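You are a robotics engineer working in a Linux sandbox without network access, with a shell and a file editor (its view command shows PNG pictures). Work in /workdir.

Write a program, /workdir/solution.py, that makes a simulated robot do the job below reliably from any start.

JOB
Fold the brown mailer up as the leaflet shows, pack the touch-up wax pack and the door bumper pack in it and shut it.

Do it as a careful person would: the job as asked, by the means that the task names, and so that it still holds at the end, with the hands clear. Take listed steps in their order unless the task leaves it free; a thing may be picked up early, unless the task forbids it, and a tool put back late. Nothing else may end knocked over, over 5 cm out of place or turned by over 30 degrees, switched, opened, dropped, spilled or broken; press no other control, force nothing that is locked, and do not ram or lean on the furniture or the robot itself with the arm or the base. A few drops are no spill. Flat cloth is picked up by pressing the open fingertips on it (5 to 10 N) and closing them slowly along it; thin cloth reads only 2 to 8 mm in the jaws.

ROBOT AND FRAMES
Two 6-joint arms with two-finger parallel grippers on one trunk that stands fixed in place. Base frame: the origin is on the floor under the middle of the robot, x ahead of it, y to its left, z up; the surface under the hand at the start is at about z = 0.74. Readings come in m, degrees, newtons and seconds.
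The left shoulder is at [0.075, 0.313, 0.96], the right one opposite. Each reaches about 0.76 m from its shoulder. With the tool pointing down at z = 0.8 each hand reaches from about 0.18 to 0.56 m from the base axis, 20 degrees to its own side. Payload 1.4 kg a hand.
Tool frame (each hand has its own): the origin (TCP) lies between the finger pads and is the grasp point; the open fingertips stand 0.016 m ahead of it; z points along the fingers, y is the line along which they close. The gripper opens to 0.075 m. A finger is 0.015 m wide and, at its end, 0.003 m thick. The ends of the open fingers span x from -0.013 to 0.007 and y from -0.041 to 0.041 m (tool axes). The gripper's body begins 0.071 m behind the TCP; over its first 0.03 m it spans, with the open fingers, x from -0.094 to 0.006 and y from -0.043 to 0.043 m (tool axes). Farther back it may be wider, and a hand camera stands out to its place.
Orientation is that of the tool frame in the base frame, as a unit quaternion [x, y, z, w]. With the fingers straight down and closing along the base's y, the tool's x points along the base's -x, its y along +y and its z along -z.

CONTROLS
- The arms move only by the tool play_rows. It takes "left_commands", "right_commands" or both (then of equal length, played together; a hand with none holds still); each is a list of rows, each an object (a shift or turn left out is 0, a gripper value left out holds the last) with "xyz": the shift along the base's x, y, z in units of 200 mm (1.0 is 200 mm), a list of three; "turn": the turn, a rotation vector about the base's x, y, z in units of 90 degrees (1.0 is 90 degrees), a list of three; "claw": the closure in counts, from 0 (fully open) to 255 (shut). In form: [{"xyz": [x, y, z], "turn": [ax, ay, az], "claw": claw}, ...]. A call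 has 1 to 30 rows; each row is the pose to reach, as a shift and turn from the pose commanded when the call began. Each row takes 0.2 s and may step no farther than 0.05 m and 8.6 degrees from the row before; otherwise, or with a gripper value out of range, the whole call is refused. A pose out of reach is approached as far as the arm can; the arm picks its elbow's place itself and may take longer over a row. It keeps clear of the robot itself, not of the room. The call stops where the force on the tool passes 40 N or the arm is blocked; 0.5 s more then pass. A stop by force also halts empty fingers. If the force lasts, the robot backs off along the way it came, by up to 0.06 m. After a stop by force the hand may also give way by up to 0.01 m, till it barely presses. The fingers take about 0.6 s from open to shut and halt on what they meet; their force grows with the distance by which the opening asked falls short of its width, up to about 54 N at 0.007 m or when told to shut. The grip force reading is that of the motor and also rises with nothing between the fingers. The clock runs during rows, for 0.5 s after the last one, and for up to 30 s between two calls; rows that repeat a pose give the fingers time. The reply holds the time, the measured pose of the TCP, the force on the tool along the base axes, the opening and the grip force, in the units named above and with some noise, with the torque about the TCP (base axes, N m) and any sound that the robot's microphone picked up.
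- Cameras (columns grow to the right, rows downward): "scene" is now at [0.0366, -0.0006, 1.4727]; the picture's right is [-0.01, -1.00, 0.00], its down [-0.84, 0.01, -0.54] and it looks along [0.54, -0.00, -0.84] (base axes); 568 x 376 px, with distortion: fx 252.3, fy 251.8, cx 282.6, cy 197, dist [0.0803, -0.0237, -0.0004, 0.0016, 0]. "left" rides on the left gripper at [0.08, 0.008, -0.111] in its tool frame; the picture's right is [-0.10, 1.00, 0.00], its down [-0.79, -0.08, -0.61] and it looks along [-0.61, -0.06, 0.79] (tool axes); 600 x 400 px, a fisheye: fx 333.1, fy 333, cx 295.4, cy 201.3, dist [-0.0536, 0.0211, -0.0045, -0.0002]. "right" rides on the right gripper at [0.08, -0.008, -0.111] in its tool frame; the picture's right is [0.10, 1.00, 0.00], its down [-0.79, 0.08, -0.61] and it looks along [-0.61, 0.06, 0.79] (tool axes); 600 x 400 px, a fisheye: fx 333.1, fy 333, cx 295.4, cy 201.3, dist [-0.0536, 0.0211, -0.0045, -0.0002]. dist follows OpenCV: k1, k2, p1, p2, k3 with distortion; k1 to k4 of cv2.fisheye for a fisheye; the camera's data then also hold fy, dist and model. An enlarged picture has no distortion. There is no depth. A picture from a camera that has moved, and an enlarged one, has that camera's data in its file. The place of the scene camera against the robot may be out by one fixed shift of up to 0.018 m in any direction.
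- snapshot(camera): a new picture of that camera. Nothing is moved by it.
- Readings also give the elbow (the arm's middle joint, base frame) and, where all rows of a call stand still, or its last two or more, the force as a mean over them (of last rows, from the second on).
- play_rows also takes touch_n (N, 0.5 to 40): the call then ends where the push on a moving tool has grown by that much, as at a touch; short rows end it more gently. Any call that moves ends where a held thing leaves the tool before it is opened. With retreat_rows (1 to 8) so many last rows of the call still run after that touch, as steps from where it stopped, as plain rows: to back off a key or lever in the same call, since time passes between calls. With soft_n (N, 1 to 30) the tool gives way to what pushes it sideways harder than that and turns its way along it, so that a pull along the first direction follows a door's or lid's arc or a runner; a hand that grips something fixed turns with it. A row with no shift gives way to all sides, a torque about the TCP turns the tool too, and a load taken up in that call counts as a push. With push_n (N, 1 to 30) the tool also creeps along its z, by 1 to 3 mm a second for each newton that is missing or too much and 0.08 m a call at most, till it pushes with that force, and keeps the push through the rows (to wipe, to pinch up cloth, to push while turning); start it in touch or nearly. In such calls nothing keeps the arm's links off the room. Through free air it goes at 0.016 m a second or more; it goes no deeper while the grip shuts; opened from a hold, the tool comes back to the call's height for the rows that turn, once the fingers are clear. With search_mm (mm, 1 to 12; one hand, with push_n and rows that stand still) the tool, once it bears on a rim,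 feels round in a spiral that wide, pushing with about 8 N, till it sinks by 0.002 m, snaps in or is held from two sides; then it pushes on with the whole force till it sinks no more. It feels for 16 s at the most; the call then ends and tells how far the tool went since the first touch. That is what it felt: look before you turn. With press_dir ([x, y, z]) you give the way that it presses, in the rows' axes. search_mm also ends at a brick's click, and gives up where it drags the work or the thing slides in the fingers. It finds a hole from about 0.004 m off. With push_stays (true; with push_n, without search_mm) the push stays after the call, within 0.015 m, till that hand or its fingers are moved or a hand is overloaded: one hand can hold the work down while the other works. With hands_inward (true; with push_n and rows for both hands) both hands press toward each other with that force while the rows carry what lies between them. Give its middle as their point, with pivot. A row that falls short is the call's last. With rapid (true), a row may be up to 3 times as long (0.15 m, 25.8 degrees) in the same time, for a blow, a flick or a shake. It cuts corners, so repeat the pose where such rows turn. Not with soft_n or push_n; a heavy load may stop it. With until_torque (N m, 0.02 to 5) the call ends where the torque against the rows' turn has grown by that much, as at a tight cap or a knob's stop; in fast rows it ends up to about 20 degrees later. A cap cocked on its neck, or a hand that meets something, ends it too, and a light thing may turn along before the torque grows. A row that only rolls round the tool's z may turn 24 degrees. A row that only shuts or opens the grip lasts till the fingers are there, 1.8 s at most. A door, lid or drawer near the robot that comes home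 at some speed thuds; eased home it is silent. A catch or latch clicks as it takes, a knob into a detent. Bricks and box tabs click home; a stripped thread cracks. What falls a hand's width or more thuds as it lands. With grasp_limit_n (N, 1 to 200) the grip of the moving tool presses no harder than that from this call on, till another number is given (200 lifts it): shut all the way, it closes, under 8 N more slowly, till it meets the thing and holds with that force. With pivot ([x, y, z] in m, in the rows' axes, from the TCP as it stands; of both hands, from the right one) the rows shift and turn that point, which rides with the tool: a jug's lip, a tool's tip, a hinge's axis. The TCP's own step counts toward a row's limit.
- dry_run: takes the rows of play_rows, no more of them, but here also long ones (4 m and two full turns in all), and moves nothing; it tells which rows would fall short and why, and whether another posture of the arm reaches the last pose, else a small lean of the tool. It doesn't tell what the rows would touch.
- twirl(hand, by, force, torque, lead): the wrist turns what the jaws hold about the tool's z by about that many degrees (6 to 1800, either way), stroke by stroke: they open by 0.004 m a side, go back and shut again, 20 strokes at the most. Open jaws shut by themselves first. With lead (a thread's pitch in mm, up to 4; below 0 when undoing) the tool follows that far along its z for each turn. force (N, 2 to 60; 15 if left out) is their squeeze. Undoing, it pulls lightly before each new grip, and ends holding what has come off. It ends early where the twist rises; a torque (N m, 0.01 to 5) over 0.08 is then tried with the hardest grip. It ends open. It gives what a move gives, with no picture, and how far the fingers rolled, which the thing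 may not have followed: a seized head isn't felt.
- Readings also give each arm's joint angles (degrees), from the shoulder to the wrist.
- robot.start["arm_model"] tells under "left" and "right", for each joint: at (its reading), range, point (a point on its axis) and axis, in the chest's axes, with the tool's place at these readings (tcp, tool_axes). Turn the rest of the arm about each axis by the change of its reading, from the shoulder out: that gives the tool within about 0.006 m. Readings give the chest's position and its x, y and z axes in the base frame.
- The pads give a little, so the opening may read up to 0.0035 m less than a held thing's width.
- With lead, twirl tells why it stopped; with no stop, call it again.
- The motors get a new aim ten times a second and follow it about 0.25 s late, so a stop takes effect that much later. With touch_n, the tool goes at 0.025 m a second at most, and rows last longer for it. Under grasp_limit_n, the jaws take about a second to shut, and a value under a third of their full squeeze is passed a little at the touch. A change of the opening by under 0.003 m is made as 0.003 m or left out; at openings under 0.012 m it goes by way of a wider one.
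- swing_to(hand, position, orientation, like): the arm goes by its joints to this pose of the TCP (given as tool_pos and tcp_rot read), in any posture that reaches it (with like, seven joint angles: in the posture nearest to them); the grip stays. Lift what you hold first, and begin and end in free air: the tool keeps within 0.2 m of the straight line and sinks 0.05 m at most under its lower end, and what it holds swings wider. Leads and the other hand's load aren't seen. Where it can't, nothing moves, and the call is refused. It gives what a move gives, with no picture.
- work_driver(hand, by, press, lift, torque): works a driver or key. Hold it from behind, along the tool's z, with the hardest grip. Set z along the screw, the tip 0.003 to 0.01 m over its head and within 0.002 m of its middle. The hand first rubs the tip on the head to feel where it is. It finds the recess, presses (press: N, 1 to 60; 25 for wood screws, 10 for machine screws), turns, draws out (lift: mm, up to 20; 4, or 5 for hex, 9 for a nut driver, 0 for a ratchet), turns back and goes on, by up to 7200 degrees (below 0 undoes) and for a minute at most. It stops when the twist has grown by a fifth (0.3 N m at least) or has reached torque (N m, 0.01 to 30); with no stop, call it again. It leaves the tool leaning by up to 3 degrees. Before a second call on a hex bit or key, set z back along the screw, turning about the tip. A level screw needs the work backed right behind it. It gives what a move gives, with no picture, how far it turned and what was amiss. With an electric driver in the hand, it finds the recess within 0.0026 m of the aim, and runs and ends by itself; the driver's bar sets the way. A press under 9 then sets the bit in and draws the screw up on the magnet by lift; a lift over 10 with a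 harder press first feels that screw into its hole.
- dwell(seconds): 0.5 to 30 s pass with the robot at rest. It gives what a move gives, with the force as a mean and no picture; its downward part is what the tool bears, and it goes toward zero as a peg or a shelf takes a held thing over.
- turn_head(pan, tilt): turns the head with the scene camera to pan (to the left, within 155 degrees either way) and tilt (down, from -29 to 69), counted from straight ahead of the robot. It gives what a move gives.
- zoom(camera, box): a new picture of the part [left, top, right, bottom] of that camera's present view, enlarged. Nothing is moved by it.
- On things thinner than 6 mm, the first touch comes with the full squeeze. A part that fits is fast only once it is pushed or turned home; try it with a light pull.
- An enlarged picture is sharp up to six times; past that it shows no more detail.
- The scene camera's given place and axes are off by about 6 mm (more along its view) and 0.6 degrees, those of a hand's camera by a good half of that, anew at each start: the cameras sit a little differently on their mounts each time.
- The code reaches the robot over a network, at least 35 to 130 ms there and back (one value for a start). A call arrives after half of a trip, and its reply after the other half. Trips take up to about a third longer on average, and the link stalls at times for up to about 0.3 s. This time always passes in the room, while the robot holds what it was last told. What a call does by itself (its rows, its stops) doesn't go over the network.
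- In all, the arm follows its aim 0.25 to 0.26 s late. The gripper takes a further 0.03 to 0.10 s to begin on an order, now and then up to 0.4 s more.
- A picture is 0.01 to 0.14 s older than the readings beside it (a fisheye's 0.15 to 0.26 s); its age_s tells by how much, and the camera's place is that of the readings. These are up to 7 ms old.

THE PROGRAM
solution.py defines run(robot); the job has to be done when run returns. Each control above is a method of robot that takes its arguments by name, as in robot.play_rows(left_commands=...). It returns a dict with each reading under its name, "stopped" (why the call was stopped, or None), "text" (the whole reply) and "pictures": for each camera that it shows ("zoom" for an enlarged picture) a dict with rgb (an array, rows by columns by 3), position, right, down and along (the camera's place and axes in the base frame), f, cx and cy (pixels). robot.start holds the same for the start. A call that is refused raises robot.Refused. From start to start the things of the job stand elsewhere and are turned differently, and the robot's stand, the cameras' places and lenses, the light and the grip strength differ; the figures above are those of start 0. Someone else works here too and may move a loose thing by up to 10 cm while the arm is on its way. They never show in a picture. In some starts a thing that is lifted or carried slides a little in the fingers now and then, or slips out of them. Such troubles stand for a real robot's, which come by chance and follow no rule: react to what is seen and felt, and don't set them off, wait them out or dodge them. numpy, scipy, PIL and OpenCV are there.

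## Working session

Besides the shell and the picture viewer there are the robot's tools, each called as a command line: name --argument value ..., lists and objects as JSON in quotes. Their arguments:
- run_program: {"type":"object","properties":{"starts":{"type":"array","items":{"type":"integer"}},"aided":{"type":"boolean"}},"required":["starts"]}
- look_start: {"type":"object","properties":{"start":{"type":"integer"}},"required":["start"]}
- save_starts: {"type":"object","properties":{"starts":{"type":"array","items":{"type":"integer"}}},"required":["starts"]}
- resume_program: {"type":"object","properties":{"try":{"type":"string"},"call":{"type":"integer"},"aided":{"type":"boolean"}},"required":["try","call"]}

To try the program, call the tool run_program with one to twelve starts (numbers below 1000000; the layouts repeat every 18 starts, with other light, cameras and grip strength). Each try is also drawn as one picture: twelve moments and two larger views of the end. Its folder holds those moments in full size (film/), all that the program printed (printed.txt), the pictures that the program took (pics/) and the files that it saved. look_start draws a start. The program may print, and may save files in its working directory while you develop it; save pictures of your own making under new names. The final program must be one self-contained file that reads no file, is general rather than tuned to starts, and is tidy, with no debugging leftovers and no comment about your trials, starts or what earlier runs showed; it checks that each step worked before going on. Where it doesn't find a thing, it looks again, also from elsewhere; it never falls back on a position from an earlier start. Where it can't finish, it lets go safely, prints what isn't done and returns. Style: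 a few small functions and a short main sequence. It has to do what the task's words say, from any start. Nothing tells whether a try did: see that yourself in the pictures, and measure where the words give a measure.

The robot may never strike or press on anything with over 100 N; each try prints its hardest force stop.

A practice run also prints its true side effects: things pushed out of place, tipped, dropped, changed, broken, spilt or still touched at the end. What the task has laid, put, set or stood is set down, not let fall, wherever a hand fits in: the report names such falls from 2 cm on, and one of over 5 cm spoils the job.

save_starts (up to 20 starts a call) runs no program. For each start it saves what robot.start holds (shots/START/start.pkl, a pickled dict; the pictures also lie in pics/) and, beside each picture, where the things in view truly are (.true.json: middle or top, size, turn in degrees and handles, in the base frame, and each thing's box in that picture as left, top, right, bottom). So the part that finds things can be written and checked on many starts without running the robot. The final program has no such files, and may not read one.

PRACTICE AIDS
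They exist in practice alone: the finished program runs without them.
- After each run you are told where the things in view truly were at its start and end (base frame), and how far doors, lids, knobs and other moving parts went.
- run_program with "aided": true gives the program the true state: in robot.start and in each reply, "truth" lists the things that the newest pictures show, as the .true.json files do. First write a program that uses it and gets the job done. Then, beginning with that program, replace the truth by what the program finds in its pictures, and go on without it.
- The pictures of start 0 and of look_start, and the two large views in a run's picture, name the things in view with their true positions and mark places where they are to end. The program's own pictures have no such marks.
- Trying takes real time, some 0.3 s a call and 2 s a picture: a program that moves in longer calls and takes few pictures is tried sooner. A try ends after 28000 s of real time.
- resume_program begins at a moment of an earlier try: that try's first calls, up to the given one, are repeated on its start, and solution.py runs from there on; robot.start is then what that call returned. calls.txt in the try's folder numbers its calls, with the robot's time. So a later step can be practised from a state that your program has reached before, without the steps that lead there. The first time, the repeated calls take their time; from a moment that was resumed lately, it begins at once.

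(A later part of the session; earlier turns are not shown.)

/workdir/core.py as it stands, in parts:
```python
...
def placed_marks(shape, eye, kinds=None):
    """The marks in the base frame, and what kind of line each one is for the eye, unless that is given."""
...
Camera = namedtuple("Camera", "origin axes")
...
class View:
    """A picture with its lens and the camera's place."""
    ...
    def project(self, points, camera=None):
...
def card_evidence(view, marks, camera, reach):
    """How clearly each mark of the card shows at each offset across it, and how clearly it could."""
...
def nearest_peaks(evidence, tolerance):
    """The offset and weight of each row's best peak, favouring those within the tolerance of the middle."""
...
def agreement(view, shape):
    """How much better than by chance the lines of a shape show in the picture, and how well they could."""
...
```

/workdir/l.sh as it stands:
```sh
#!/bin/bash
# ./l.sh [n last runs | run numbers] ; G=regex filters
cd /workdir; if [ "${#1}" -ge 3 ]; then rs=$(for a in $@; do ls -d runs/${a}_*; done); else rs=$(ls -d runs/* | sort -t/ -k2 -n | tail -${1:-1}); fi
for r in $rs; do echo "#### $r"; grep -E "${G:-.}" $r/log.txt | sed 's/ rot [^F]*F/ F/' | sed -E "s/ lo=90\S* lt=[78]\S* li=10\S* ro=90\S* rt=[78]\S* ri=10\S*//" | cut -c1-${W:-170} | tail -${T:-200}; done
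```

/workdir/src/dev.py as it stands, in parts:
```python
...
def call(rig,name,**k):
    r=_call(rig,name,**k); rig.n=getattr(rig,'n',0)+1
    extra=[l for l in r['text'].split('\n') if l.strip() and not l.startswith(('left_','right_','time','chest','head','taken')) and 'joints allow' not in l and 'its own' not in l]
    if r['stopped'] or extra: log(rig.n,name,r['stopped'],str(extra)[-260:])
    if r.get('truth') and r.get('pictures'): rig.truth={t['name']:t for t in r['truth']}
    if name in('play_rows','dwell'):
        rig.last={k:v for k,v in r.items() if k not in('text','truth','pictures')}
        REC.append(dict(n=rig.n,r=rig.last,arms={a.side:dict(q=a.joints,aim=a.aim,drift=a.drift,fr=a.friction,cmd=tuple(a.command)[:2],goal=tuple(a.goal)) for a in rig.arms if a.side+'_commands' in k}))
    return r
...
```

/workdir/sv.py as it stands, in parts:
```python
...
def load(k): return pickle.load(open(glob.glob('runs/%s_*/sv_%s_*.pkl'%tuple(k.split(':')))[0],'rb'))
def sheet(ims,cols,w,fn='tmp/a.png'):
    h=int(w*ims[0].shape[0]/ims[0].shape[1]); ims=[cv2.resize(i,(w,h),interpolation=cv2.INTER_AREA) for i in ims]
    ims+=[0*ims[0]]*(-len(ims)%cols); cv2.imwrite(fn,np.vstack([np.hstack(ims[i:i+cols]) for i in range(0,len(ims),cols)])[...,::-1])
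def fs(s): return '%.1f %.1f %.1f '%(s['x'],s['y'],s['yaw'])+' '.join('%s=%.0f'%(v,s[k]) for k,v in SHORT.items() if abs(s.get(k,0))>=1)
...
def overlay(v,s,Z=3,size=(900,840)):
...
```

run_program --starts '[0,1,5,9]' --aided true

```text
start 0: the program ran to its end; ended at 178 s after 108 calls; force stops 0; side effects: none; picture: runs/079_start0/film.png
truly, at the start (base frame, m): brown mailer middle [0.442, 0.086, 0.741], turned -133.0 degrees; touch-up wax pack middle [0.494, 0.355, 0.749], turned 70.0 degrees; brown mailer inside top [0.445, 0.084, 0.743], turned -133.0 degrees; door bumper pack middle [0.508, -0.324, 0.749], turned -72.0 degrees; cabinet hinge carton middle [0.42, 0.83, 0.832], turned 180.0 degrees; black bar pull middle [0.581, 0.75, 0.825], turned -95.0 degrees; brown mailer left front ear middle [0.458, 0.229, 0.741], turned to -0.0 degrees (shut 90.0, open 0.0); cabinet face frame middle [0.082, 0.892, 0.834], turned -177.0 degrees
truly, at the end (base frame, m): brown mailer middle [0.442, 0.086, 0.741], turned -133.0 degrees; touch-up wax pack middle [0.494, 0.355, 0.749], turned 70.0 degrees; brown mailer inside top [0.445, 0.084, 0.743], turned -133.0 degrees; door bumper pack middle [0.508, -0.324, 0.749], turned -72.0 degrees; brown mailer left front ear middle [0.458, 0.229, 0.741], turned to -0.0 degrees (shut 90.0, open 0.0); brown mailer front wall middle [0.378, 0.147, 0.741], turned to 0.0 degrees (shut 90.0, open 0.0); brown mailer left outer wall middle [0.528, 0.177, 0.741], turned to -0.0 degrees (shut 90.0, open 0.0); brown mailer left wall top middle [0.551, 0.203, 0.741], turned to 0.0 degrees (shut 90.0, open 0.0); brown mailer left inner wall middle [0.575, 0.228, 0.741], turned to 0.0 degrees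 (shut 90.0, open 0.0); brown mailer right front ear middle [0.3, 0.062, 0.741], turned to -0.0 degrees (shut 90.0, open 0.0); brown mailer right inner wall middle [0.308, -0.055, 0.741], turned to 0.0 degrees (shut 90.0, open 0.0); brown mailer right lid wing middle [0.497, -0.11, 0.741], turned to 0.0 degrees (shut 90.0, open 0.0)
truly, parts that move: brown mailer left front ear turns from 90 (shut) to 0 (open) degrees: -0 at the start, -0 to -0 on the way, -0 at the end; brown mailer front wall turns from 90 (shut) to 0 (open) degrees: 0 at the start, 0 to 0 on the way, 0 at the end; brown mailer left outer wall turns from 90 (shut) to 0 (open) degrees: -0 at the start, -0 to -0 on the way, -0 at the end; brown mailer left wall top turns from 90 (shut) to 0 (open) degrees: 0 at the start, 0 to 0 on the way, 0 at the end; brown mailer right front ear turns from 90 (shut) to 0 (open) degrees: -0 at the start, -0 to -0 on the way, -0 at the end; brown mailer left inner wall turns from 90 (shut) to 0 (open) degrees: 0 at the start, 0 to 0 on the way, 0 at the end; brown mailer right inner wall turns from 90 (shut) to 0 (open) degrees: 0 at the start, 0 to 0 on the way, 0 at the end; brown mailer right lid wing turns from 90 (shut) to 0 (open) degrees: 0 at the start, 0 to 0 on the way, 0 at the end
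slide: a move was cut short (out of reach)
slide: a move was cut short (out of reach)
slide: a move was cut short (out of reach)
slide: a move was cut short (out of reach)
slide: a move was cut short (out of reach)
slide: a move was cut short (out of reach)
slide: a move was cut short (out of reach)
slide: a move was cut short (out of reach)

start 1: the program ran to its end; ended at 248 s after 117 calls; force stops 0; side effects: none; picture: runs/079_start1/film.png
truly, at the start (base frame, m): brown mailer middle [0.37, 0.027, 0.741], turned -140.0 degrees; touch-up wax pack middle [0.478, 0.242, 0.749], turned 40.0 degrees; brown mailer inside top [0.373, 0.024, 0.743], turned -140.0 degrees; door bumper pack middle [0.482, -0.433, 0.749], turned 128.0 degrees; brown mailer right back ear middle [0.337, -0.113, 0.741], turned to 0.0 degrees (shut 90.0, open 0.0); brown mailer right wall top middle [0.247, -0.075, 0.741], turned to 0.0 degrees (shut 90.0, open 0.0); brown mailer right inner wall middle [0.221, -0.097, 0.741], turned to 0.0 degrees (shut 90.0, open 0.0); brown mailer right outer wall middle [0.274, -0.053, 0.741], turned to -0.0 degrees (shut 90.0, open 0.0); brown mailer right lid wing middle [0.401, -0.175, 0.741], turned to 0.0 degrees (shut 90.0, open 0.0); brown mailer back wall middle [0.426, -0.041, 0.741], turned to -0.0 degrees (shut 90.0, open 0.0); brown mailer right front ear middle [0.226, 0.02, 0.741], turned to -0.0 degrees (shut 90.0, open 0.0); brown mailer lid middle [0.481, -0.107, 0.741], turned to -0.0 degrees (shut 90.0, open 0.0); brown mailer tuck flap middle [0.534, -0.171, 0.741], turned to -0.0 degrees (shut 90.0, open 0.0); brown mailer front wall middle [0.314, 0.094, 0.741], turned to 0.0 degrees (shut 90.0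, open 0.0); brown mailer left back ear middle [0.514, 0.034, 0.741], turned to 0.0 degrees (shut 90.0, open 0.0); brown mailer left lid wing middle [0.563, -0.04, 0.741], turned to 0.0 degrees (shut 90.0, open 0.0)
truly, at the end (base frame, m): brown mailer middle [0.339, -0.003, 0.742], turned -92.0 degrees; touch-up wax pack middle [0.434, 0.365, 0.749], turned 39.0 degrees; brown mailer inside top [0.343, -0.003, 0.743], turned -92.0 degrees; door bumper pack middle [0.482, -0.433, 0.749], turned 128.0 degrees; brown mailer left inner wall middle [0.345, 0.191, 0.742], turned to 0.1 degrees (shut 90.0, open 0.0); brown mailer right inner wall middle [0.332, -0.197, 0.742], turned to 0.1 degrees (shut 90.0, open 0.0); brown mailer left wall top middle [0.344, 0.156, 0.742], turned to 0.3 degrees (shut 90.0, open 0.0); brown mailer right wall top middle [0.334, -0.163, 0.742], turned to -0.1 degrees (shut 90.0, open 0.0); brown mailer right lid wing middle [0.391, -0.107, 0.859], turned to 31.4 degrees (shut 90.0, open 0.0); brown mailer left lid wing middle [0.41, 0.1, 0.859], turned to 0.1 degrees (shut 90.0, open 0.0); brown mailer left outer wall middle [0.343, 0.122, 0.741], turned to -0.0 degrees (shut 90.0, open 0.0); brown mailer right outer wall middle [0.335, -0.128, 0.742], turned to 0.0 degrees (shut 90.0, open 0.0); brown mailer left front ear middle [0.256, 0.114, 0.742], turned to 1.3 degrees (shut 90.0, open 0.0); brown mailer right front ear middle [0.248, -0.115, 0.742], turned to 0.0 degrees (shut 90.0, open 0.0); brown mailer right back ear middle [0.397, -0.12, 0.771], turned to -1.0 degrees (shut 90.0, open 0.0); brown mailer left back ear middle [0.404, 0.11, 0.771], turned to -1.0 degrees (shut 90.0, open 0.0)
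truly, parts that move: brown mailer right back ear turns from 90 (shut) to 0 (open) degrees: 0 at the start, -5.8 to 0 on the way, -1 at the end; brown mailer right wall top turns from 90 (shut) to 0 (open) degrees: 0 at the start, -0.1 to 0 on the way, -0.1 at the end; brown mailer right inner wall turns from 90 (shut) to 0 (open) degrees: 0 at the start, 0 to 0.1 on the way, 0.1 at the end; brown mailer right outer wall turns from 90 (shut) to 0 (open) degrees: -0 at the start, -0 to -0 on the way, 0 at the end; brown mailer right lid wing turns from 90 (shut) to 0 (open) degrees: 0 at the start, 0 to 56.5 on the way, 31.4 at the end; brown mailer back wall turns from 90 (shut) to 0 (open) degrees: -0 at the start, -0 to 138.5 on the way, 80.8 at the end; brown mailer right front ear turns from 90 (shut) to 0 (open) degrees: -0 at the start, -0 to -0 on the way, 0 at the end; brown mailer lid turns from 90 (shut) to 0 (open) degrees: -0 at the start, -0 to 17.3 on the way, 7.5 at the end

start 5: the program ran to its end; ended at 300 s after 132 calls; force stops 1, the hardest at 40 N; side effects: none; picture: runs/079_start5/film.png
truly, at the start (base frame, m): brown mailer middle [0.371, 0.11, 0.741], turned -70.0 degrees; touch-up wax pack middle [0.443, 0.44, 0.749], turned -108.0 degrees; brown mailer inside top [0.375, 0.111, 0.743], turned -70.0 degrees; door bumper pack middle [0.47, -0.278, 0.749], turned -66.0 degrees; brown mailer right front ear middle [0.33, -0.028, 0.741], turned to -0.0 degrees (shut 90.0, open 0.0); brown mailer right wall top middle [0.427, -0.04, 0.741], turned to 0.0 degrees (shut 90.0, open 0.0); brown mailer right inner wall middle [0.438, -0.072, 0.741], turned to 0.0 degrees (shut 90.0, open 0.0); brown mailer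 right outer wall middle [0.414, -0.007, 0.741], turned to -0.0 degrees (shut 90.0, open 0.0); brown mailer front wall middle [0.289, 0.079, 0.741], turned to 0.0 degrees (shut 90.0, open 0.0); brown mailer right back ear middle [0.492, 0.032, 0.741], turned to 0.0 degrees (shut 90.0, open 0.0); brown mailer back wall middle [0.454, 0.14, 0.741], turned to -0.0 degrees (shut 90.0, open 0.0); brown mailer left front ear middle [0.25, 0.188, 0.741], turned to -0.0 degrees (shut 90.0, open 0.0); brown mailer right lid wing middle [0.572, 0.072, 0.741], turned to 0.0 degrees (shut 90.0, open 0.0); brown mailer left inner wall middle [0.304, 0.292, 0.741], turned to 0.0 degrees (shut 90.0, open 0.0); brown mailer left outer wall middle [0.328, 0.227, 0.741], turned to -0.0 degrees (shut 90.0, open 0.0); brown mailer left wall top middle [0.316, 0.26, 0.741], turned to 0.0 degrees (shut 90.0, open 0.0)
truly, at the end (base frame, m): brown mailer middle [0.364, 0.01, 0.742], turned -83.0 degrees; touch-up wax pack middle [0.443, 0.44, 0.749], turned -108.0 degrees; brown mailer inside top [0.368, 0.011, 0.743], turned -83.0 degrees; door bumper pack middle [0.518, -0.313, 0.749], turned -65.0 degrees; brown mailer left inner wall middle [0.341, 0.203, 0.742], turned to 0.0 degrees (shut 90.0, open 0.0); brown mailer left wall top middle [0.345, 0.169, 0.742], turned to 0.7 degrees (shut 90.0, open 0.0); brown mailer right inner wall middle [0.387, -0.182, 0.742], turned to 0.1 degrees (shut 90.0, open 0.0); brown mailer left lid wing middle [0.427, 0.124, 0.858], turned to 0.2 degrees (shut 90.0, open 0.0); brown mailer right wall top middle [0.383, -0.148, 0.742], turned to -0.1 degrees (shut 90.0, open 0.0); brown mailer left outer wall middle [0.349, 0.135, 0.741], turned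 to -0.0 degrees (shut 90.0, open 0.0); brown mailer left back ear middle [0.413, 0.132, 0.771], turned to -1.2 degrees (shut 90.0, open 0.0); brown mailer left front ear middle [0.264, 0.114, 0.742], turned to 1.3 degrees (shut 90.0, open 0.0); brown mailer right front ear middle [0.291, -0.114, 0.742], turned to -0.0 degrees (shut 90.0, open 0.0); brown mailer right lid wing middle [0.434, -0.08, 0.86], turned to 47.2 degrees (shut 90.0, open 0.0); brown mailer right outer wall middle [0.379, -0.114, 0.742], turned to 0.0 degrees (shut 90.0, open 0.0); brown mailer right back ear middle [0.44, -0.096, 0.771], turned to -1.2 degrees (shut 90.0, open 0.0)
truly, parts that move: brown mailer right front ear turns from 90 (shut) to 0 (open) degrees: -0 at the start, -0 to -0 on the way, -0 at the end; brown mailer right wall top turns from 90 (shut) to 0 (open) degrees: 0 at the start, -0.1 to 0 on the way, -0.1 at the end; brown mailer right inner wall turns from 90 (shut) to 0 (open) degrees: 0 at the start, 0 to 0.1 on the way, 0.1 at the end; brown mailer right outer wall turns from 90 (shut) to 0 (open) degrees: -0 at the start, -0 to -0 on the way, 0 at the end; brown mailer front wall turns from 90 (shut) to 0 (open) degrees: 0 at the start, 0 to 0.2 on the way, 0.2 at the end; brown mailer right back ear turns from 90 (shut) to 0 (open) degrees: 0 at the start, -3.5 to 0 on the way, -1.2 at the end; brown mailer back wall turns from 90 (shut) to 0 (open) degrees: -0 at the start, -0 to 137 on the way, 78.9 at the end; brown mailer left front ear turns from 90 (shut) to 0 (open) degrees: -0 at the start, -0 to 2.4 on the way, 1.3 at the end
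clear_pack: the door bumper pack is not in the fingers
lift_lid: a move was cut short (stopped in row 12 (left hand): the force on the tool passed its limit at 40 N (the readings are from after the stop); the commanded pose is now the measured one)

start 9: the program ran to its end; ended at 203 s after 151 calls; force stops 0; side effects: none; picture: runs/079_start9/film.png
truly, at the start (base frame, m): brown mailer middle [0.27, 0.034, 0.741], turned -112.0 degrees; touch-up wax pack middle [0.375, 0.379, 0.749], turned -15.0 degrees; brown mailer inside top [0.274, 0.033, 0.743], turned -112.0 degrees; door bumper pack middle [0.352, -0.286, 0.749], turned 44.0 degrees; brown mailer right back ear middle [0.307, -0.105, 0.741], turned to 0.0 degrees (shut 90.0, open 0.0); brown mailer back wall middle [0.352, 0.001, 0.741], turned to -0.0 degrees (shut 90.0, open 0.0); brown mailer right lid wing middle [0.392, -0.13, 0.741], turned to 0.0 degrees (shut 90.0, open 0.0); brown mailer right outer wall middle [0.223, -0.082, 0.741], turned to -0.0 degrees (shut 90.0, open 0.0); brown mailer right wall top middle [0.21, -0.114, 0.741], turned to 0.0 degrees (shut 90.0, open 0.0); brown mailer lid middle [0.432, -0.032, 0.741], turned to -0.0 degrees (shut 90.0, open 0.0); brown mailer left outer wall middle [0.318, 0.15, 0.741], turned to -0.0 degrees (shut 90.0, open 0.0); brown mailer right inner wall middle [0.197, -0.146, 0.741], turned to 0.0 degrees (shut 90.0, open 0.0); brown mailer left wall top middle [0.331, 0.182, 0.741], turned to 0.0 degrees (shut 90.0, open 0.0); brown mailer left front ear middle [0.234, 0.173, 0.741], turned to -0.0 degrees (shut 90.0, open 0.0); brown mailer left inner wall middle [0.344, 0.214, 0.741], turned to 0.0 degrees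 (shut 90.0, open 0.0); brown mailer left back ear middle [0.394, 0.108, 0.741], turned to 0.0 degrees (shut 90.0, open 0.0)
truly, at the end (base frame, m): brown mailer middle [0.27, 0.034, 0.741], turned -112.0 degrees; touch-up wax pack middle [0.375, 0.379, 0.749], turned -15.0 degrees; brown mailer inside top [0.274, 0.033, 0.743], turned -112.0 degrees; door bumper pack middle [0.352, -0.286, 0.749], turned 44.0 degrees; brown mailer left inner wall middle [0.344, 0.214, 0.741], turned to 0.0 degrees (shut 90.0, open 0.0); brown mailer left wall top middle [0.331, 0.182, 0.741], turned to 0.0 degrees (shut 90.0, open 0.0); brown mailer left front ear middle [0.234, 0.173, 0.741], turned to -0.0 degrees (shut 90.0, open 0.0); brown mailer left outer wall middle [0.318, 0.15, 0.741], turned to -0.0 degrees (shut 90.0, open 0.0); brown mailer right inner wall middle [0.197, -0.146, 0.741], turned to 0.0 degrees (shut 90.0, open 0.0); brown mailer right wall top middle [0.21, -0.114, 0.741], turned to 0.0 degrees (shut 90.0, open 0.0); brown mailer left back ear middle [0.394, 0.108, 0.741], turned to 0.0 degrees (shut 90.0, open 0.0); brown mailer right back ear middle [0.307, -0.105, 0.741], turned to 0.0 degrees (shut 90.0, open 0.0); brown mailer right lid wing middle [0.392, -0.13, 0.741], turned to 0.0 degrees (shut 90.0, open 0.0); brown mailer right outer wall middle [0.223, -0.082, 0.741], turned to -0.0 degrees (shut 90.0, open 0.0); brown mailer front wall middle [0.189, 0.067, 0.741], turned to 0.0 degrees (shut 90.0, open 0.0)
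truly, parts that move: brown mailer right back ear turns from 90 (shut) to 0 (open) degrees: 0 at the start, 0 to 0 on the way, 0 at the end; brown mailer back wall turns from 90 (shut) to 0 (open) degrees: -0 at the start, -0 to -0 on the way, -0 at the end; brown mailer right lid wing turns from 90 (shut) to 0 (open) degrees: 0 at the start, 0 to 0 on the way, 0 at the end; brown mailer right outer wall turns from 90 (shut) to 0 (open) degrees: -0 at the start, -0 to -0 on the way, -0 at the end; brown mailer right wall top turns from 90 (shut) to 0 (open) degrees: 0 at the start, 0 to 0 on the way, 0 at the end; brown mailer lid turns from 90 (shut) to 0 (open) degrees: -0 at the start, -0 to -0 on the way, -0 at the end; brown mailer left outer wall turns from 90 (shut) to 0 (open) degrees: -0 at the start, -0 to -0 on the way, -0 at the end; brown mailer right inner wall turns from 90 (shut) to 0 (open) degrees: 0 at the start, 0 to 0 on the way, 0 at the end
```

```bash
cd /workdir; G='==|SV|TROUBLE|trust|GAVE|Error|cal|play_rows|pack_in' T=26 W=190 ./l.sh 079
```

```text
#### runs/079_start0
82 play_rows None ['left hand out of reach, approached as far as the arm can: row 5 (row 5: joint 4 at its end (1 is at the shoulder); short by 0.007 m and 3.0 degrees)']
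83 play_rows None ['left hand out of reach, approached as far as the arm can: row 5 (row 5: joint 4 at its end (1 is at the shoulder); short by 0.006 m and 1.0 degrees)']
84 play_rows None ['left hand out of reach, approached as far as the arm can: row 5 (row 5: joint 4 at its end (1 is at the shoulder); short by 0.006 m and 1.0 degrees)']
87 SV 436 91 -43 d(+0 -0 +0.0) cpu0
== 087_slide
88 play_rows None ['left hand out of reach, approached as far as the arm can: row 13 (row 13: joint 4 at its end (1 is at the shoulder); short by 0.015 m and 7.0 degrees)']
TROUBLE a move was cut short (out of reach)
89 play_rows None ['left hand out of reach, approached as far as the arm can: row 5 (row 5: joint 4 at its end (1 is at the shoulder); short by 0.007 m and 2.0 degrees)']
90 play_rows None ['left hand out of reach, approached as far as the arm can: row 5 (row 5: joint 4 at its end (1 is at the shoulder); short by 0.007 m and 2.0 degrees)']
91 play_rows None ['left hand out of reach, approached as far as the arm can: row 5 (row 5: joint 4 at its end (1 is at the shoulder); short by 0.007 m and 1.0 degrees)']
94 SV 436 91 -43 d(+0 +0 -0.0) cpu0
== 094_slide
95 play_rows None ['left hand out of reach, approached as far as the arm can: row 13 (row 13: joint 4 at its end (1 is at the shoulder); short by 0.015 m and 7.0 degrees)']
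TROUBLE a move was cut short (out of reach)
96 play_rows None ['left hand out of reach, approached as far as the arm can: row 5 (row 5: joint 4 at its end (1 is at the shoulder); short by 0.005 m and 2.0 degrees)']
97 play_rows None ['left hand out of reach, approached as far as the arm can: row 5 (row 5: joint 4 at its end (1 is at the shoulder); short by 0.006 m and 2.0 degrees)']
98 play_rows None ['left hand out of reach, approached as far as the arm can: row 5 (row 5: joint 4 at its end (1 is at the shoulder); short by 0.007 m and 1.0 degrees)']
101 SV 436 91 -43 d(+0 +0 +0.0) cpu0
== 101_slide
102 play_rows None ['left hand out of reach, approached as far as the arm can: row 13 (row 13: joint 4 at its end (1 is at the shoulder); short by 0.014 m and 6.0 degrees)']
TROUBLE a move was cut short (out of reach)
103 play_rows None ['left hand out of reach, approached as far as the arm can: row 5 (row 5: joint 4 at its end (1 is at the shoulder); short by 0.006 m and 2.0 degrees)']
104 play_rows None ['left hand out of reach, approached as far as the arm can: row 5 (row 5: joint 4 at its end (1 is at the shoulder); short by 0.007 m and 2.0 degrees)']
105 play_rows None ['left hand out of reach, approached as far as the arm can: row 5 (row 5: joint 4 at its end (1 is at the shoulder); short by 0.006 m and 1.0 degrees)']
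108 SV 436 91 -43 d(+0 -0 +0.0) cpu0
GAVE UP the mailer won't be moved into reach
#### runs/079_start1
49 SV 362 33 -49  cpu0
trust 0.8 0.8 0.9 0.9 0.9 0.9 0.9 0.9 moved 0.0 -0.1 -0.0 offs -0.7 -2.2 1.3 0.8 0.4 -1.2 | 1.5 -2.4 1.0 -1.4 0.4 -1.6
49 cal TRUE 370 27 -50  
  pack_in touch-up wax pack 3.7 466.2 249.0 749.0 42
== 050_clear_pack_t
  pack_in touch-up wax pack 3.7 466.6 247.0 749.0 40
62 SV 362 33 -49 d(+0 +0 -0.0) cpu0
  pack_in touch-up wax pack 3.9 418.5 371.2 749.0 40
  pack_in door bumper pack 
  pack_in door bumper pack 2.4 482.1 -423.2 749.0 130
== 065_slide
71 SV 336 8 -7 d(+0 +0 +0.6) cpu0
== 071_slide
76 SV 330 2 -2 d(-0 -0 +0.1) cpu0
== 076_lift_lid
99 SV 332 3 -1 d(+0 +0 +0.3) B=42. lfe=0. L=1/7 rw=30. cpu2
== 099_bend_back_wall
117 SV 332 2 -1 d(+0 -0 +0.3) B=82. lfe=0. lbe=0. rbe=0. L=5. rw=32. cpu2
== 117_slide
TypeError: can't multiply sequence by non-int of type 'numpy.bool'
#### runs/079_start5
108 play_rows None ['stops so far: 1, the hardest at 40 N']
110 play_rows None ['stops so far: 1, the hardest at 40 N']
111 play_rows None ['stops so far: 1, the hardest at 40 N']
112 play_rows None ['stops so far: 1, the hardest at 40 N']
113 play_rows None ['stops so far: 1, the hardest at 40 N']
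114 SV 357 8 7 d(-0 +0 -0.7) B=40. lfe=0. L=0. rw=36/47 cpu2
== 114_bend_back_wall
115 play_rows None ['stops so far: 1, the hardest at 40 N']
116 play_rows None ['stops so far: 1, the hardest at 40 N']
117 play_rows None ['stops so far: 1, the hardest at 40 N']
118 play_rows None ['stops so far: 1, the hardest at 40 N']
119 play_rows None ['stops so far: 1, the hardest at 40 N']
120 play_rows None ['stops so far: 1, the hardest at 40 N']
121 play_rows None ['stops so far: 1, the hardest at 40 N']
122 play_rows None ['stops so far: 1, the hardest at 40 N']
123 play_rows None ['stops so far: 1, the hardest at 40 N']
124 play_rows None ['stops so far: 1, the hardest at 40 N']
125 play_rows None ['stops so far: 1, the hardest at 40 N']
127 play_rows None ['stops so far: 1, the hardest at 40 N']
128 play_rows None ['stops so far: 1, the hardest at 40 N']
129 play_rows None ['stops so far: 1, the hardest at 40 N']
130 play_rows None ['stops so far: 1, the hardest at 40 N']
131 play_rows None ['stops so far: 1, the hardest at 40 N']
132 SV 357 7 7 d(-0 +1 -0.6) B=80. lfe=0. lbe=0. rbe=0. L=1. rw=48. cpu2
== 132_slide
TypeError: can't multiply sequence by non-int of type 'numpy.bool'
#### runs/079_start9
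51 SV 264 43 -19  cpu7
101 SV 264 43 -19  cpu7
151 SV 264 43 -19  cpu8
GAVE UP the flat mailer is not to be made out
```

```bash
cd /workdir; sed -i "s/and 'its own' not in l/and 'its own' not in l and 'stops so far' not in l/" src/dev.py; grep -v "stops so far'\]" runs/079_start5/log.txt | sed 's/ rot [^F]*F/ F/' | cut -c1-170 | head -62; cat runs/079_start9/log.txt | cut -c1-150; ls runs/079_start9/pics | head -8
```

```text
  agree 0.20
49 SV 363 106 20  cpu0
trust 0.1 0.4 0.4 0.5 0.5 0.6 0.8 0.8 moved 0.1 0.1 0.0 offs 1.0 -2.5 1.5 -0.9 1.3 2.8 | 0.8 -2.5 1.5 -0.7 1.9 -3.2
49 cal TRUE 371 110 20  
  pack_in touch-up wax pack 3.4 434.2 436.0 749.0 74
  pack_in door bumper pack 
  pack_in door bumper pack 2.2 461.7 -281.2 749.0 114
== 052_clear_pack_d
  pack_in door bumper pack 2.3 464.1 -280.5 749.0 114 29.4 477.4 198.7 749.0 140
55 table r tip -44.2 -394.5 -0.1 err -3.7 3.2 3.9 F -3 1 9 w 74.8
57 closed g0 r tip -39.5 -395.1 6.0 err 1.0 2.6 0.1 F 1 -1 -3 w 0.0
58 carried g0 r tip -42.5 -395.0 18.1 err -2.0 2.7 -3.8 F 1 -1 -2 w 0.0
TROUBLE the door bumper pack is not in the fingers
  agree 0.20
61 SV 363 106 20 d(-0 -0 -0.0) cpu0
  pack_in door bumper pack 
  pack_in door bumper pack 2.1 510.4 -315.9 749.0 114
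== 063_slide
  agree 0.20
69 SV 359 25 6 d(-0 +0 -0.8) cpu0
== 069_slide
  agree 0.21
74 SV 354 6 2 d(-1 -0 -0.4) cpu0
== 074_lift_lid
pry right lid wing table -0.6 -5.8 -1.3 3.4
  miss -6.1 5.3 1.9
   20 1.0 1.7 7.4
   28 1.0 2.8 12.8
   36 0.8 3.8 15.9
   44 0.6 5.0 20.4
   52 0.4 5.9 22.1
85 pry r tip 184.3 -104.5 27.2 err -5.7 -12.3 -13.6 F -0 -8 1 w 40.7
86 bite r tip 184.7 -119.5 3.6 err -5.3 -3.5 0.7 F -8 -6 6 w 40.1
87 pinch r tip 177.6 -99.5 23.6 err 5.6 -2.4 3.3 F 2 -1 1 w 2.5
90 play_rows stopped in row 12 (left hand): the force on the tool passed its limit at 40 N (the readings are from after the stop); the commanded pose is now the measured 
TROUBLE a move was cut short (stopped in row 12 (left hand): the force on the tool passed its limit at 40 N (the readings are from after the stop); the commanded pose is 
91 play_rows None ['stops so far: 1, the hardest at 40 N']
92 play_rows None ['stops so far: 1, the hardest at 40 N']
93 play_rows None ['stops so far: 1, the hardest at 40 N']
  agree 0.21
94 SV 355 10 5 d(-1 +1 -0.1) rw=23 cpu2
== 094_lift_lid
95 play_rows None ['stops so far: 1, the hardest at 40 N']
96 play_rows None ['stops so far: 1, the hardest at 40 N']
97 play_rows None ['stops so far: 1, the hardest at 40 N']
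98 play_rows None ['stops so far: 1, the hardest at 40 N']
pry right lid wing table 0.1 0.9 -3.7 4.4
99 play_rows None ['stops so far: 1, the hardest at 40 N']
  miss -1.6 15.6 7.0
100 play_rows None ['stops so far: 1, the hardest at 40 N']
   20 2.4 35.9 27.8
101 dwell None ['stops so far: 1, the hardest at 40 N']
101 pry r tip 191.0 -63.6 38.6 err 1.0 34.6 22.2 F -1 -2 -1 w 39.7
102 play_rows None ['stops so far: 1, the hardest at 40 N']
102 bite r tip 188.6 -107.3 5.4 err -1.4 8.7 1.9 F 1 0 1 w 39.6
103 play_rows None ['stops so far: 1, the hardest at 40 N']
103 pinch r tip 179.5 -103.1 27.8 err 7.5 -6.0 7.5 F -1 -0 1 w 2.5
104 play_rows None ['stops so far: 1, the hardest at 40 N']
105 play_rows None ['stops so far: 1, the hardest at 40 N']
106 play_rows None ['stops so far: 1, the hardest at 40 N']
107 play_rows None ['stops so far: 1, the hardest at 40 N']
108 play_rows None ['stops so far: 1, the hardest at 40 N']
  agree 0.09
  agree 0.10
51 SV 264 43 -19  cpu7
  agree 0.10
  agree 0.10
101 SV 264 43 -19  cpu7
  agree 0.10
  agree 0.10
151 SV 264 43 -19  cpu8
GAVE UP the flat mailer is not to be made out
000_left.json
000_left.png
000_right.json
000_right.png
000_scene.json
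000_scene.png
003_scene.json
003_scene.png
```

```bash
cd /workdir; cat > ov.py <<'E'
import sys,pickle,glob
from sv import *
from core import *
def get(k):
    r,n=k.split(':'); a,b=r.split('_'); d=pickle.load(open('runs/%s_start%s/sv_%s.pkl'%(a,b,n),'rb')); v=View(d['picture']); v.camera=Camera(*d['camera']); return v,d
if __name__=='__main__':
    ims=[]
    for k in sys.argv[2:]:
        v,d=get(k); Z=2; im=overlay(v,d['shape'],Z,(568*Z,376*Z)) if 0 else None
        m=placed_marks(d['shape'],v.camera.origin); mid,ac,ev,wt=card_evidence(v,m,v.camera,8); o,w=nearest_peaks(ev,2.5)
        im=cv2.resize(v.picture['rgb'],None,fx=Z,fy=Z,interpolation=cv2.INTER_CUBIC)
        for p,h,ww,t in zip(m.points,m.halves,w,wt):
            if t>.05:
                a,b=np.int32((v.project(np.array([p-.3*h,p+.3*h]))+.5)*Z); cv2.line(im,tuple(a),tuple(b),(0,255,0) if ww>.45*t else (255,0,0),2)
        ims.append(im); print(k,fs(d['shape']),'| true',fs(d['truth']) if 'x' in d['truth'] else '','%.2f'%np.divide(*agreement(v,d['shape'])),v.picture['rgb'].shape)
    sheet(ims,min(2,len(ims)),int(sys.argv[1]))
E
python3 ov.py 900 079_9:051
```

```text
079_9:051 263.7 43.0 -19.4  | true 270.0 34.0 -22.0  0.10 (377, 568, 3)
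```

View /workdir/tmp/a.png

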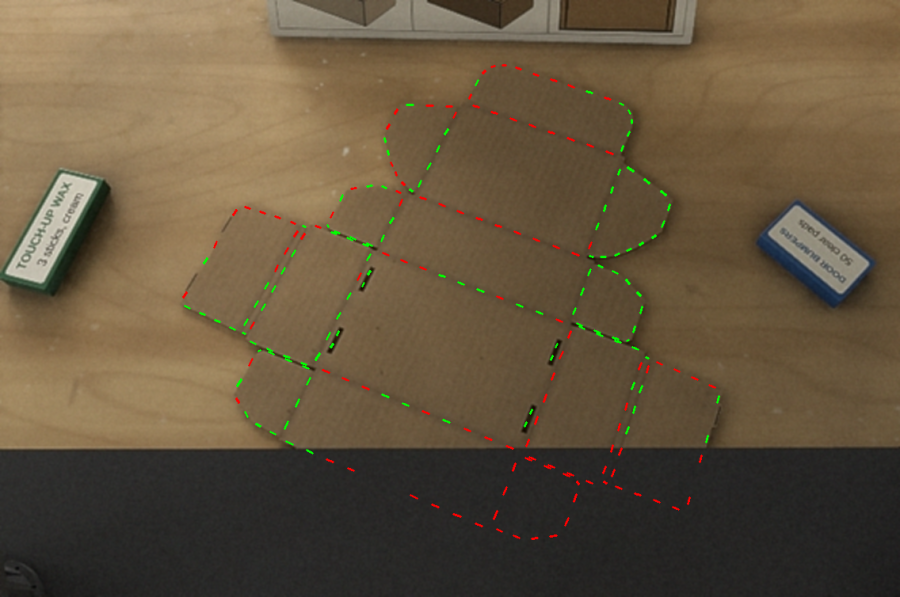

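```bash
cd /workdir; cat forces.py; python3 - <<'E'
import pickle,numpy as np
from core import *
np.set_printoptions(precision=1,suppress=True,linewidth=200)
REC,P=pickle.load(open('runs/079_start5/rec.pkl','rb'))
for r in REC:
    if 88<=r['n']<=90 or r['n'] in(105,106):
        a=r['arms'].get('left'); print(r['n'],np.array(r['r']['left_tool_pos'])*1e3,r['r']['left_force'],r['r']['left_joint angles'],r['r']['left_elbow'],a and a['goal'][0],a and a['aim'],'R',np.array(r['r']['right_tool_pos'])*1e3)
E
sed -n 88,92p runs/079_start5/calls.txt | cut -c1-300; grep -n "^90 " runs/079_start5/log.txt | cut -c150-
```

```text
"""tip force from the wrist joints' deflection: forces.py RUN from to"""
import sys,glob,pickle
from core import *
r=glob.glob('runs/%s*'%sys.argv[1])[0]; REC,PICS=pickle.load(open(r+'/rec.pkl','rb'))
ck=pickle.load(open(sorted(glob.glob(r+'/ck_*.pkl'))[0],'rb')); ARMS={}
for st in ck['arms']:
    A=Arm.__new__(Arm); A.__dict__.update(st); ARMS[A.side]=A
for e in REC:
    if int(sys.argv[2])<=e['n']<=int(sys.argv[3]):
        out=[]
        for s,d in e['arms'].items():
            A=ARMS[s]; qc=A.solve(*d['cmd'],d['q']); dq=qc-d['q']; tip,R,P,S=A.chain(d['q'])
            J=np.cross(S,tip-P)/1e3; W=1/(STIFFNESS*FRICTION)
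            f=np.linalg.lstsq(J*W[:,None],STIFFNESS*dq*W,rcond=None)[0]
            out.append('%s tip %s err %s f %s ask %s dq %s'%(s[0],np.round(A.true_pose(d['q'])[0]-(0,0,740)),np.round(A.true_pose(d['q'])[0]-d['goal'][0]),np.round(f,1),np.round(d['goal'][2],1),np.round(dq,1) if len(sys.argv)>4 else ''))
        print(e['n'],' | '.join(out).replace('. ',' ').replace('.]',']').replace('  ',' '))
88 [499.2  88.8 838.6] [3.3, -2.3, -1.2] [22.3, 45.4, 0.0, 73.8, 42.8, 86.3, 24.1] [0.253, 0.221, 1.145] [497.7  81.4 825.2] [22.3 45.6 72.6 43.5 86.3 24.2] R [538.  -95.9 781.3]
89 [327.3  74.4 864.6] [5.6, -2.6, -0.4] [30.6, 9.2, 0.0, 125.8, 22.0, 58.1, -52.5] [0.1132, 0.268, 1.2208] [316.4  67.1 850. ] [ 30.5   9.1 125.9  21.8  57.6 -52.8] R [537.9 -95.8 781.3]
90 [323.9  74.2 761.9] [0.5, 0.2, -0.3] [30.6, 26.1, 0.0, 134.2, -3.3, 57.4, -52.8] [0.1769, 0.231, 1.197] [316.4  67.1 742.8] [ 30.5  27.9 134.   -4.9  57.6 -52.8] R [538.5 -96.1 782.2]
105 [323.4  75.3 864.3] [1.4, -0.4, -0.2] [31.2, 7.6, 0.0, 128.0, 19.5, 59.6, -48.8] [0.107, 0.272, 1.222] [314.8  68.4 850. ] [ 31.    7.6 127.9  19.3  59.2 -48.8] R [547.1 -84.9 786.1]
106 [317.9  76.9 758.1] [-4.0, 5.5, 27.1] [31.5, 25.6, 0.0, 136.5, -6.5, 59.6, -48.7] [0.1741, 0.2301, 1.198] [314.8  68.4 742.8] [ 31.   27.1 136.1  -8.1  59.2 -48.8] R [547.2 -84.9 786.1]
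88 162.0 s play_rows
89 165.9 s play_rows
90 168.9 s play_rows
91 172.3 s play_rows
92 175.2 s play_rows
ose is now the measured one ['stops so far: 1, the hardest at 40 N', 'stopped in row 12 (left hand): the force on the tool passed its limit at 40 N (the readings are from after the stop); the commanded pose is now the measured one']
```

```bash
cd /workdir; python3 forces.py 079_start5 105 107 1; python3 forces.py 079_start5 89 90 1;  python3 - <<'E'
import pickle,numpy as np
from core import *
np.set_printoptions(precision=1,suppress=True,linewidth=200)
for run in '079_start1','079_start5','036_start11':
  REC,P=pickle.load(open('runs/%s/rec.pkl'%run,'rb'))
  for r in REC:
    a=r['arms'].get('left')
    if a and abs(np.linalg.norm(a['goal'][2])-13)<.1: print(run,r['n'],np.array(r['r']['left_tool_pos'])*1e3,r['r']['left_force'],r['r']['left_joint angles'],a['goal'][0])
ck=pickle.load(open('runs/079_start5/ck_074_lift_lid.pkl','rb')); print(ck['arms'][0]['limits'])
E
cat chk.py | head -50
```

```text
105 l tip [313 69 109] err [-1 0 -1] f [-0.6 0.1 1.3] ask [0 0 0] dq [-0 -0.6 0.5 0.2 -0.8 -0.4]
106 l tip [309 69  7] err [-5 1 4] f [ 1.1 -3.1 -16.8] ask [ 0  0 -13] dq [-0.3 5.2 2  3.8 3.4 -0.5]
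107 r tip [411 -88 123] err [21 -4 9] f [ 12.8 12.4 -17.2] ask [-2 -0.2 -0.2] dq [ 3 -0.4 2.4 0.4 1.8 -1.6]
89 l tip [317 68 110] err [ 0 0 -0] f [-0.5 -0.4 0.2] ask [0 0 0] dq [ 0.2 -0.7 0.7 0.2 -0.9 -0.7]
90 l tip [315 67 11] err [-2 -1 8] f [ 1.5 -4.7 -20.6] ask [ 0  0 -13] dq [ 0.1 5.4 2.3 3.3 4.5 -0.3]
079_start1 91 [301.3  66.9 760.3] [-2.7, 2.3, 22.5] [33.9, 24.9, 0.0, 136.7, -4.3, 57.9, -51.6] [297.8  65.5 742.8]
079_start5 90 [323.9  74.2 761.9] [0.5, 0.2, -0.3] [30.6, 26.1, 0.0, 134.2, -3.3, 57.4, -52.8] [316.4  67.1 742.8]
079_start5 106 [317.9  76.9 758.1] [-4.0, 5.5, 27.1] [31.5, 25.6, 0.0, 136.5, -6.5, 59.6, -48.7] [314.8  68.4 742.8]
036_start11 93 [316.9  84.2 757.8] [-2.6, 3.7, 22.9] [29.7, 26.0, 0.0, 135.2, -2.0, 57.1, -54.0] [310.   62.3 742.8]
[[-148.  173.]
 [ -88.  118.]
 [   2.  175.]
 [ -88.   88.]
 [   2.  178.]
 [-118.  118.]]
"""design aid: clearance of the gripper to the panels"""
from core import *
import pickle
ZS=[16,8,-8,-11,-31,-43,-49,-52,-57]; XS=[-5,-12,-25,-28,-45,-60,-80,-92,-92]; TS=[2.3,3.5,6,7,15,20,23,24,24]
def cloud(w):
    P=[];L=[]
    for z in np.r_[np.arange(16,-10,-2.),np.arange(-10,-72,-4.)]:
        x0=np.interp(-z,-np.array(ZS),XS); t=np.interp(-z,-np.array(ZS),TS)
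        for s in (1,-1):
            for x in np.linspace(x0,6.5,int((6.5-x0)/3)+2):
                for y in np.linspace(0,t,int(t/3)+2):
                    if y in(0,t) or x in(x0,6.5) or z==16: P.append((x,s*(w/2+y),z)); L.append(('tip' if z>6 else 'fin')+('' if w<5 else '+-'[s<0]))
    def box(x0,x1,y0,y1,z0,z1,l):
        for x in np.linspace(x0,x1,int((x1-x0)/5)+2):
            for y in np.linspace(y0,y1,int((y1-y0)/5)+2):
                for z in np.linspace(z0,z1,int((z1-z0)/5)+2):
                    if x in(x0,x1) or y in(y0,y1) or z in(z0,z1): P.append((x,y,z)); L.append(l)
    box(-94,6,-43,43,-88,-71,'rail'); box(-74,-14,-30,30,-150,-88,'wrist'); box(-14,95,-16,16,-125,-101,'cam')
    return np.array(P)-(0,0,16),np.array(L)
CL={}
def slab(P,outline):
    a=outline; b=np.roll(a,-1,0); d=P[:,None,:2]-a; e=b-a; f=np.clip((d*e).sum(-1)/(e*e).sum(-1),0,1)
    dist=np.linalg.norm(d-f[...,None]*e,axis=-1).min(1); c=e[:,0]*d[...,1]-e[:,1]*d[...,0]
    dist[(c>=0).all(1)|(c<=0).all(1)]=0
    return np.hypot(dist,np.maximum(abs(P[:,2])-1.4,0))
ck=pickle.load(open('runs/011_start15/ck_cal.pkl','rb')); ARMS={}
for st in ck['arms']:
    A=Arm.__new__(Arm); A.__dict__.update(st); A.offsets=np.zeros(6); ARMS[A.side]=A
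L_,R_=ARMS['left'],ARMS['right']
AB={'front wall':'F','back wall':'B','left front ear':'lfe','right front ear':'rfe','left back ear':'lbe','right back ear':'rbe','left outer wall':'lo','left wall top':'lt','left inner wall':'li','right outer wall':'ro','right wall top':'rt','right inner wall':'ri','lid':'L','left lid wing':'lw','right lid wing':'rw','tuck flap':'T','floor':'floor'}
def tube(a,b,r):
    d=unit(b-a); e=unit(np.cross(d,(.3,.5,.8))); f=np.cross(d,e); n=int(np.linalg.norm(b-a)/8)+2
    ring=np.array([cos(t)*e+sin(t)*f for t in range(0,360,15)])
    return np.vstack([p+r*ring for p in np.linspace(a,b,n)]+[p+r*k*ring for p in (a,b) for k in (.3,.65)])
def body(arm,tip,R,w,x,y):
    if w not in CL: CL[w]=cloud(w)
    C,Lb=CL[w]; o=np.array([x,y,0.]); T=np.array(tip,float)+(x,y,TABLE)
    q=arm.solve(T,R,arm.home); t,RR,Pv,S=arm.chain(q); Pv=Pv-o
    parts=[(C@R.T+T-o,Lb)]
    for l,P in ('m5',tube(Pv[4]-70*S[4],Pv[4]+58*S[4],32)),('m4',tube(Pv[3]-38*S[3],Pv[3]+38*S[3],35)),('fore',tube(Pv[3],Pv[2],33)): parts.append((P,np.full(len(P),l)))
    return np.vstack([p for p,_ in parts]),np.concatenate([l for _,l in parts]),q,np.linalg.norm(t-T)
def check(tag,arm,tip,R,w=0,x=385,y=0,near=8,other=None,f=(0,0,0),**ang):
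    shape=dict(x=0,y=0,yaw=0,**{k:ang[v] for k,v in AB.items() if v in ang})
    P,Lb,q,miss=body(arm,tip,R,w,x,y); out=[]
    for n,(ax,o) in panel_frames(shape).items():
        d=slab((P-o)@ax,PANELS[n].outline)
        s=' '.join('%s%.0f'%(l,d[Lb==l].min()) for l in sorted(set(Lb[d<near])))
        if s: out.append(AB[n]+':'+s)
    if other:
        from scipy.spatial import cKDTree
```

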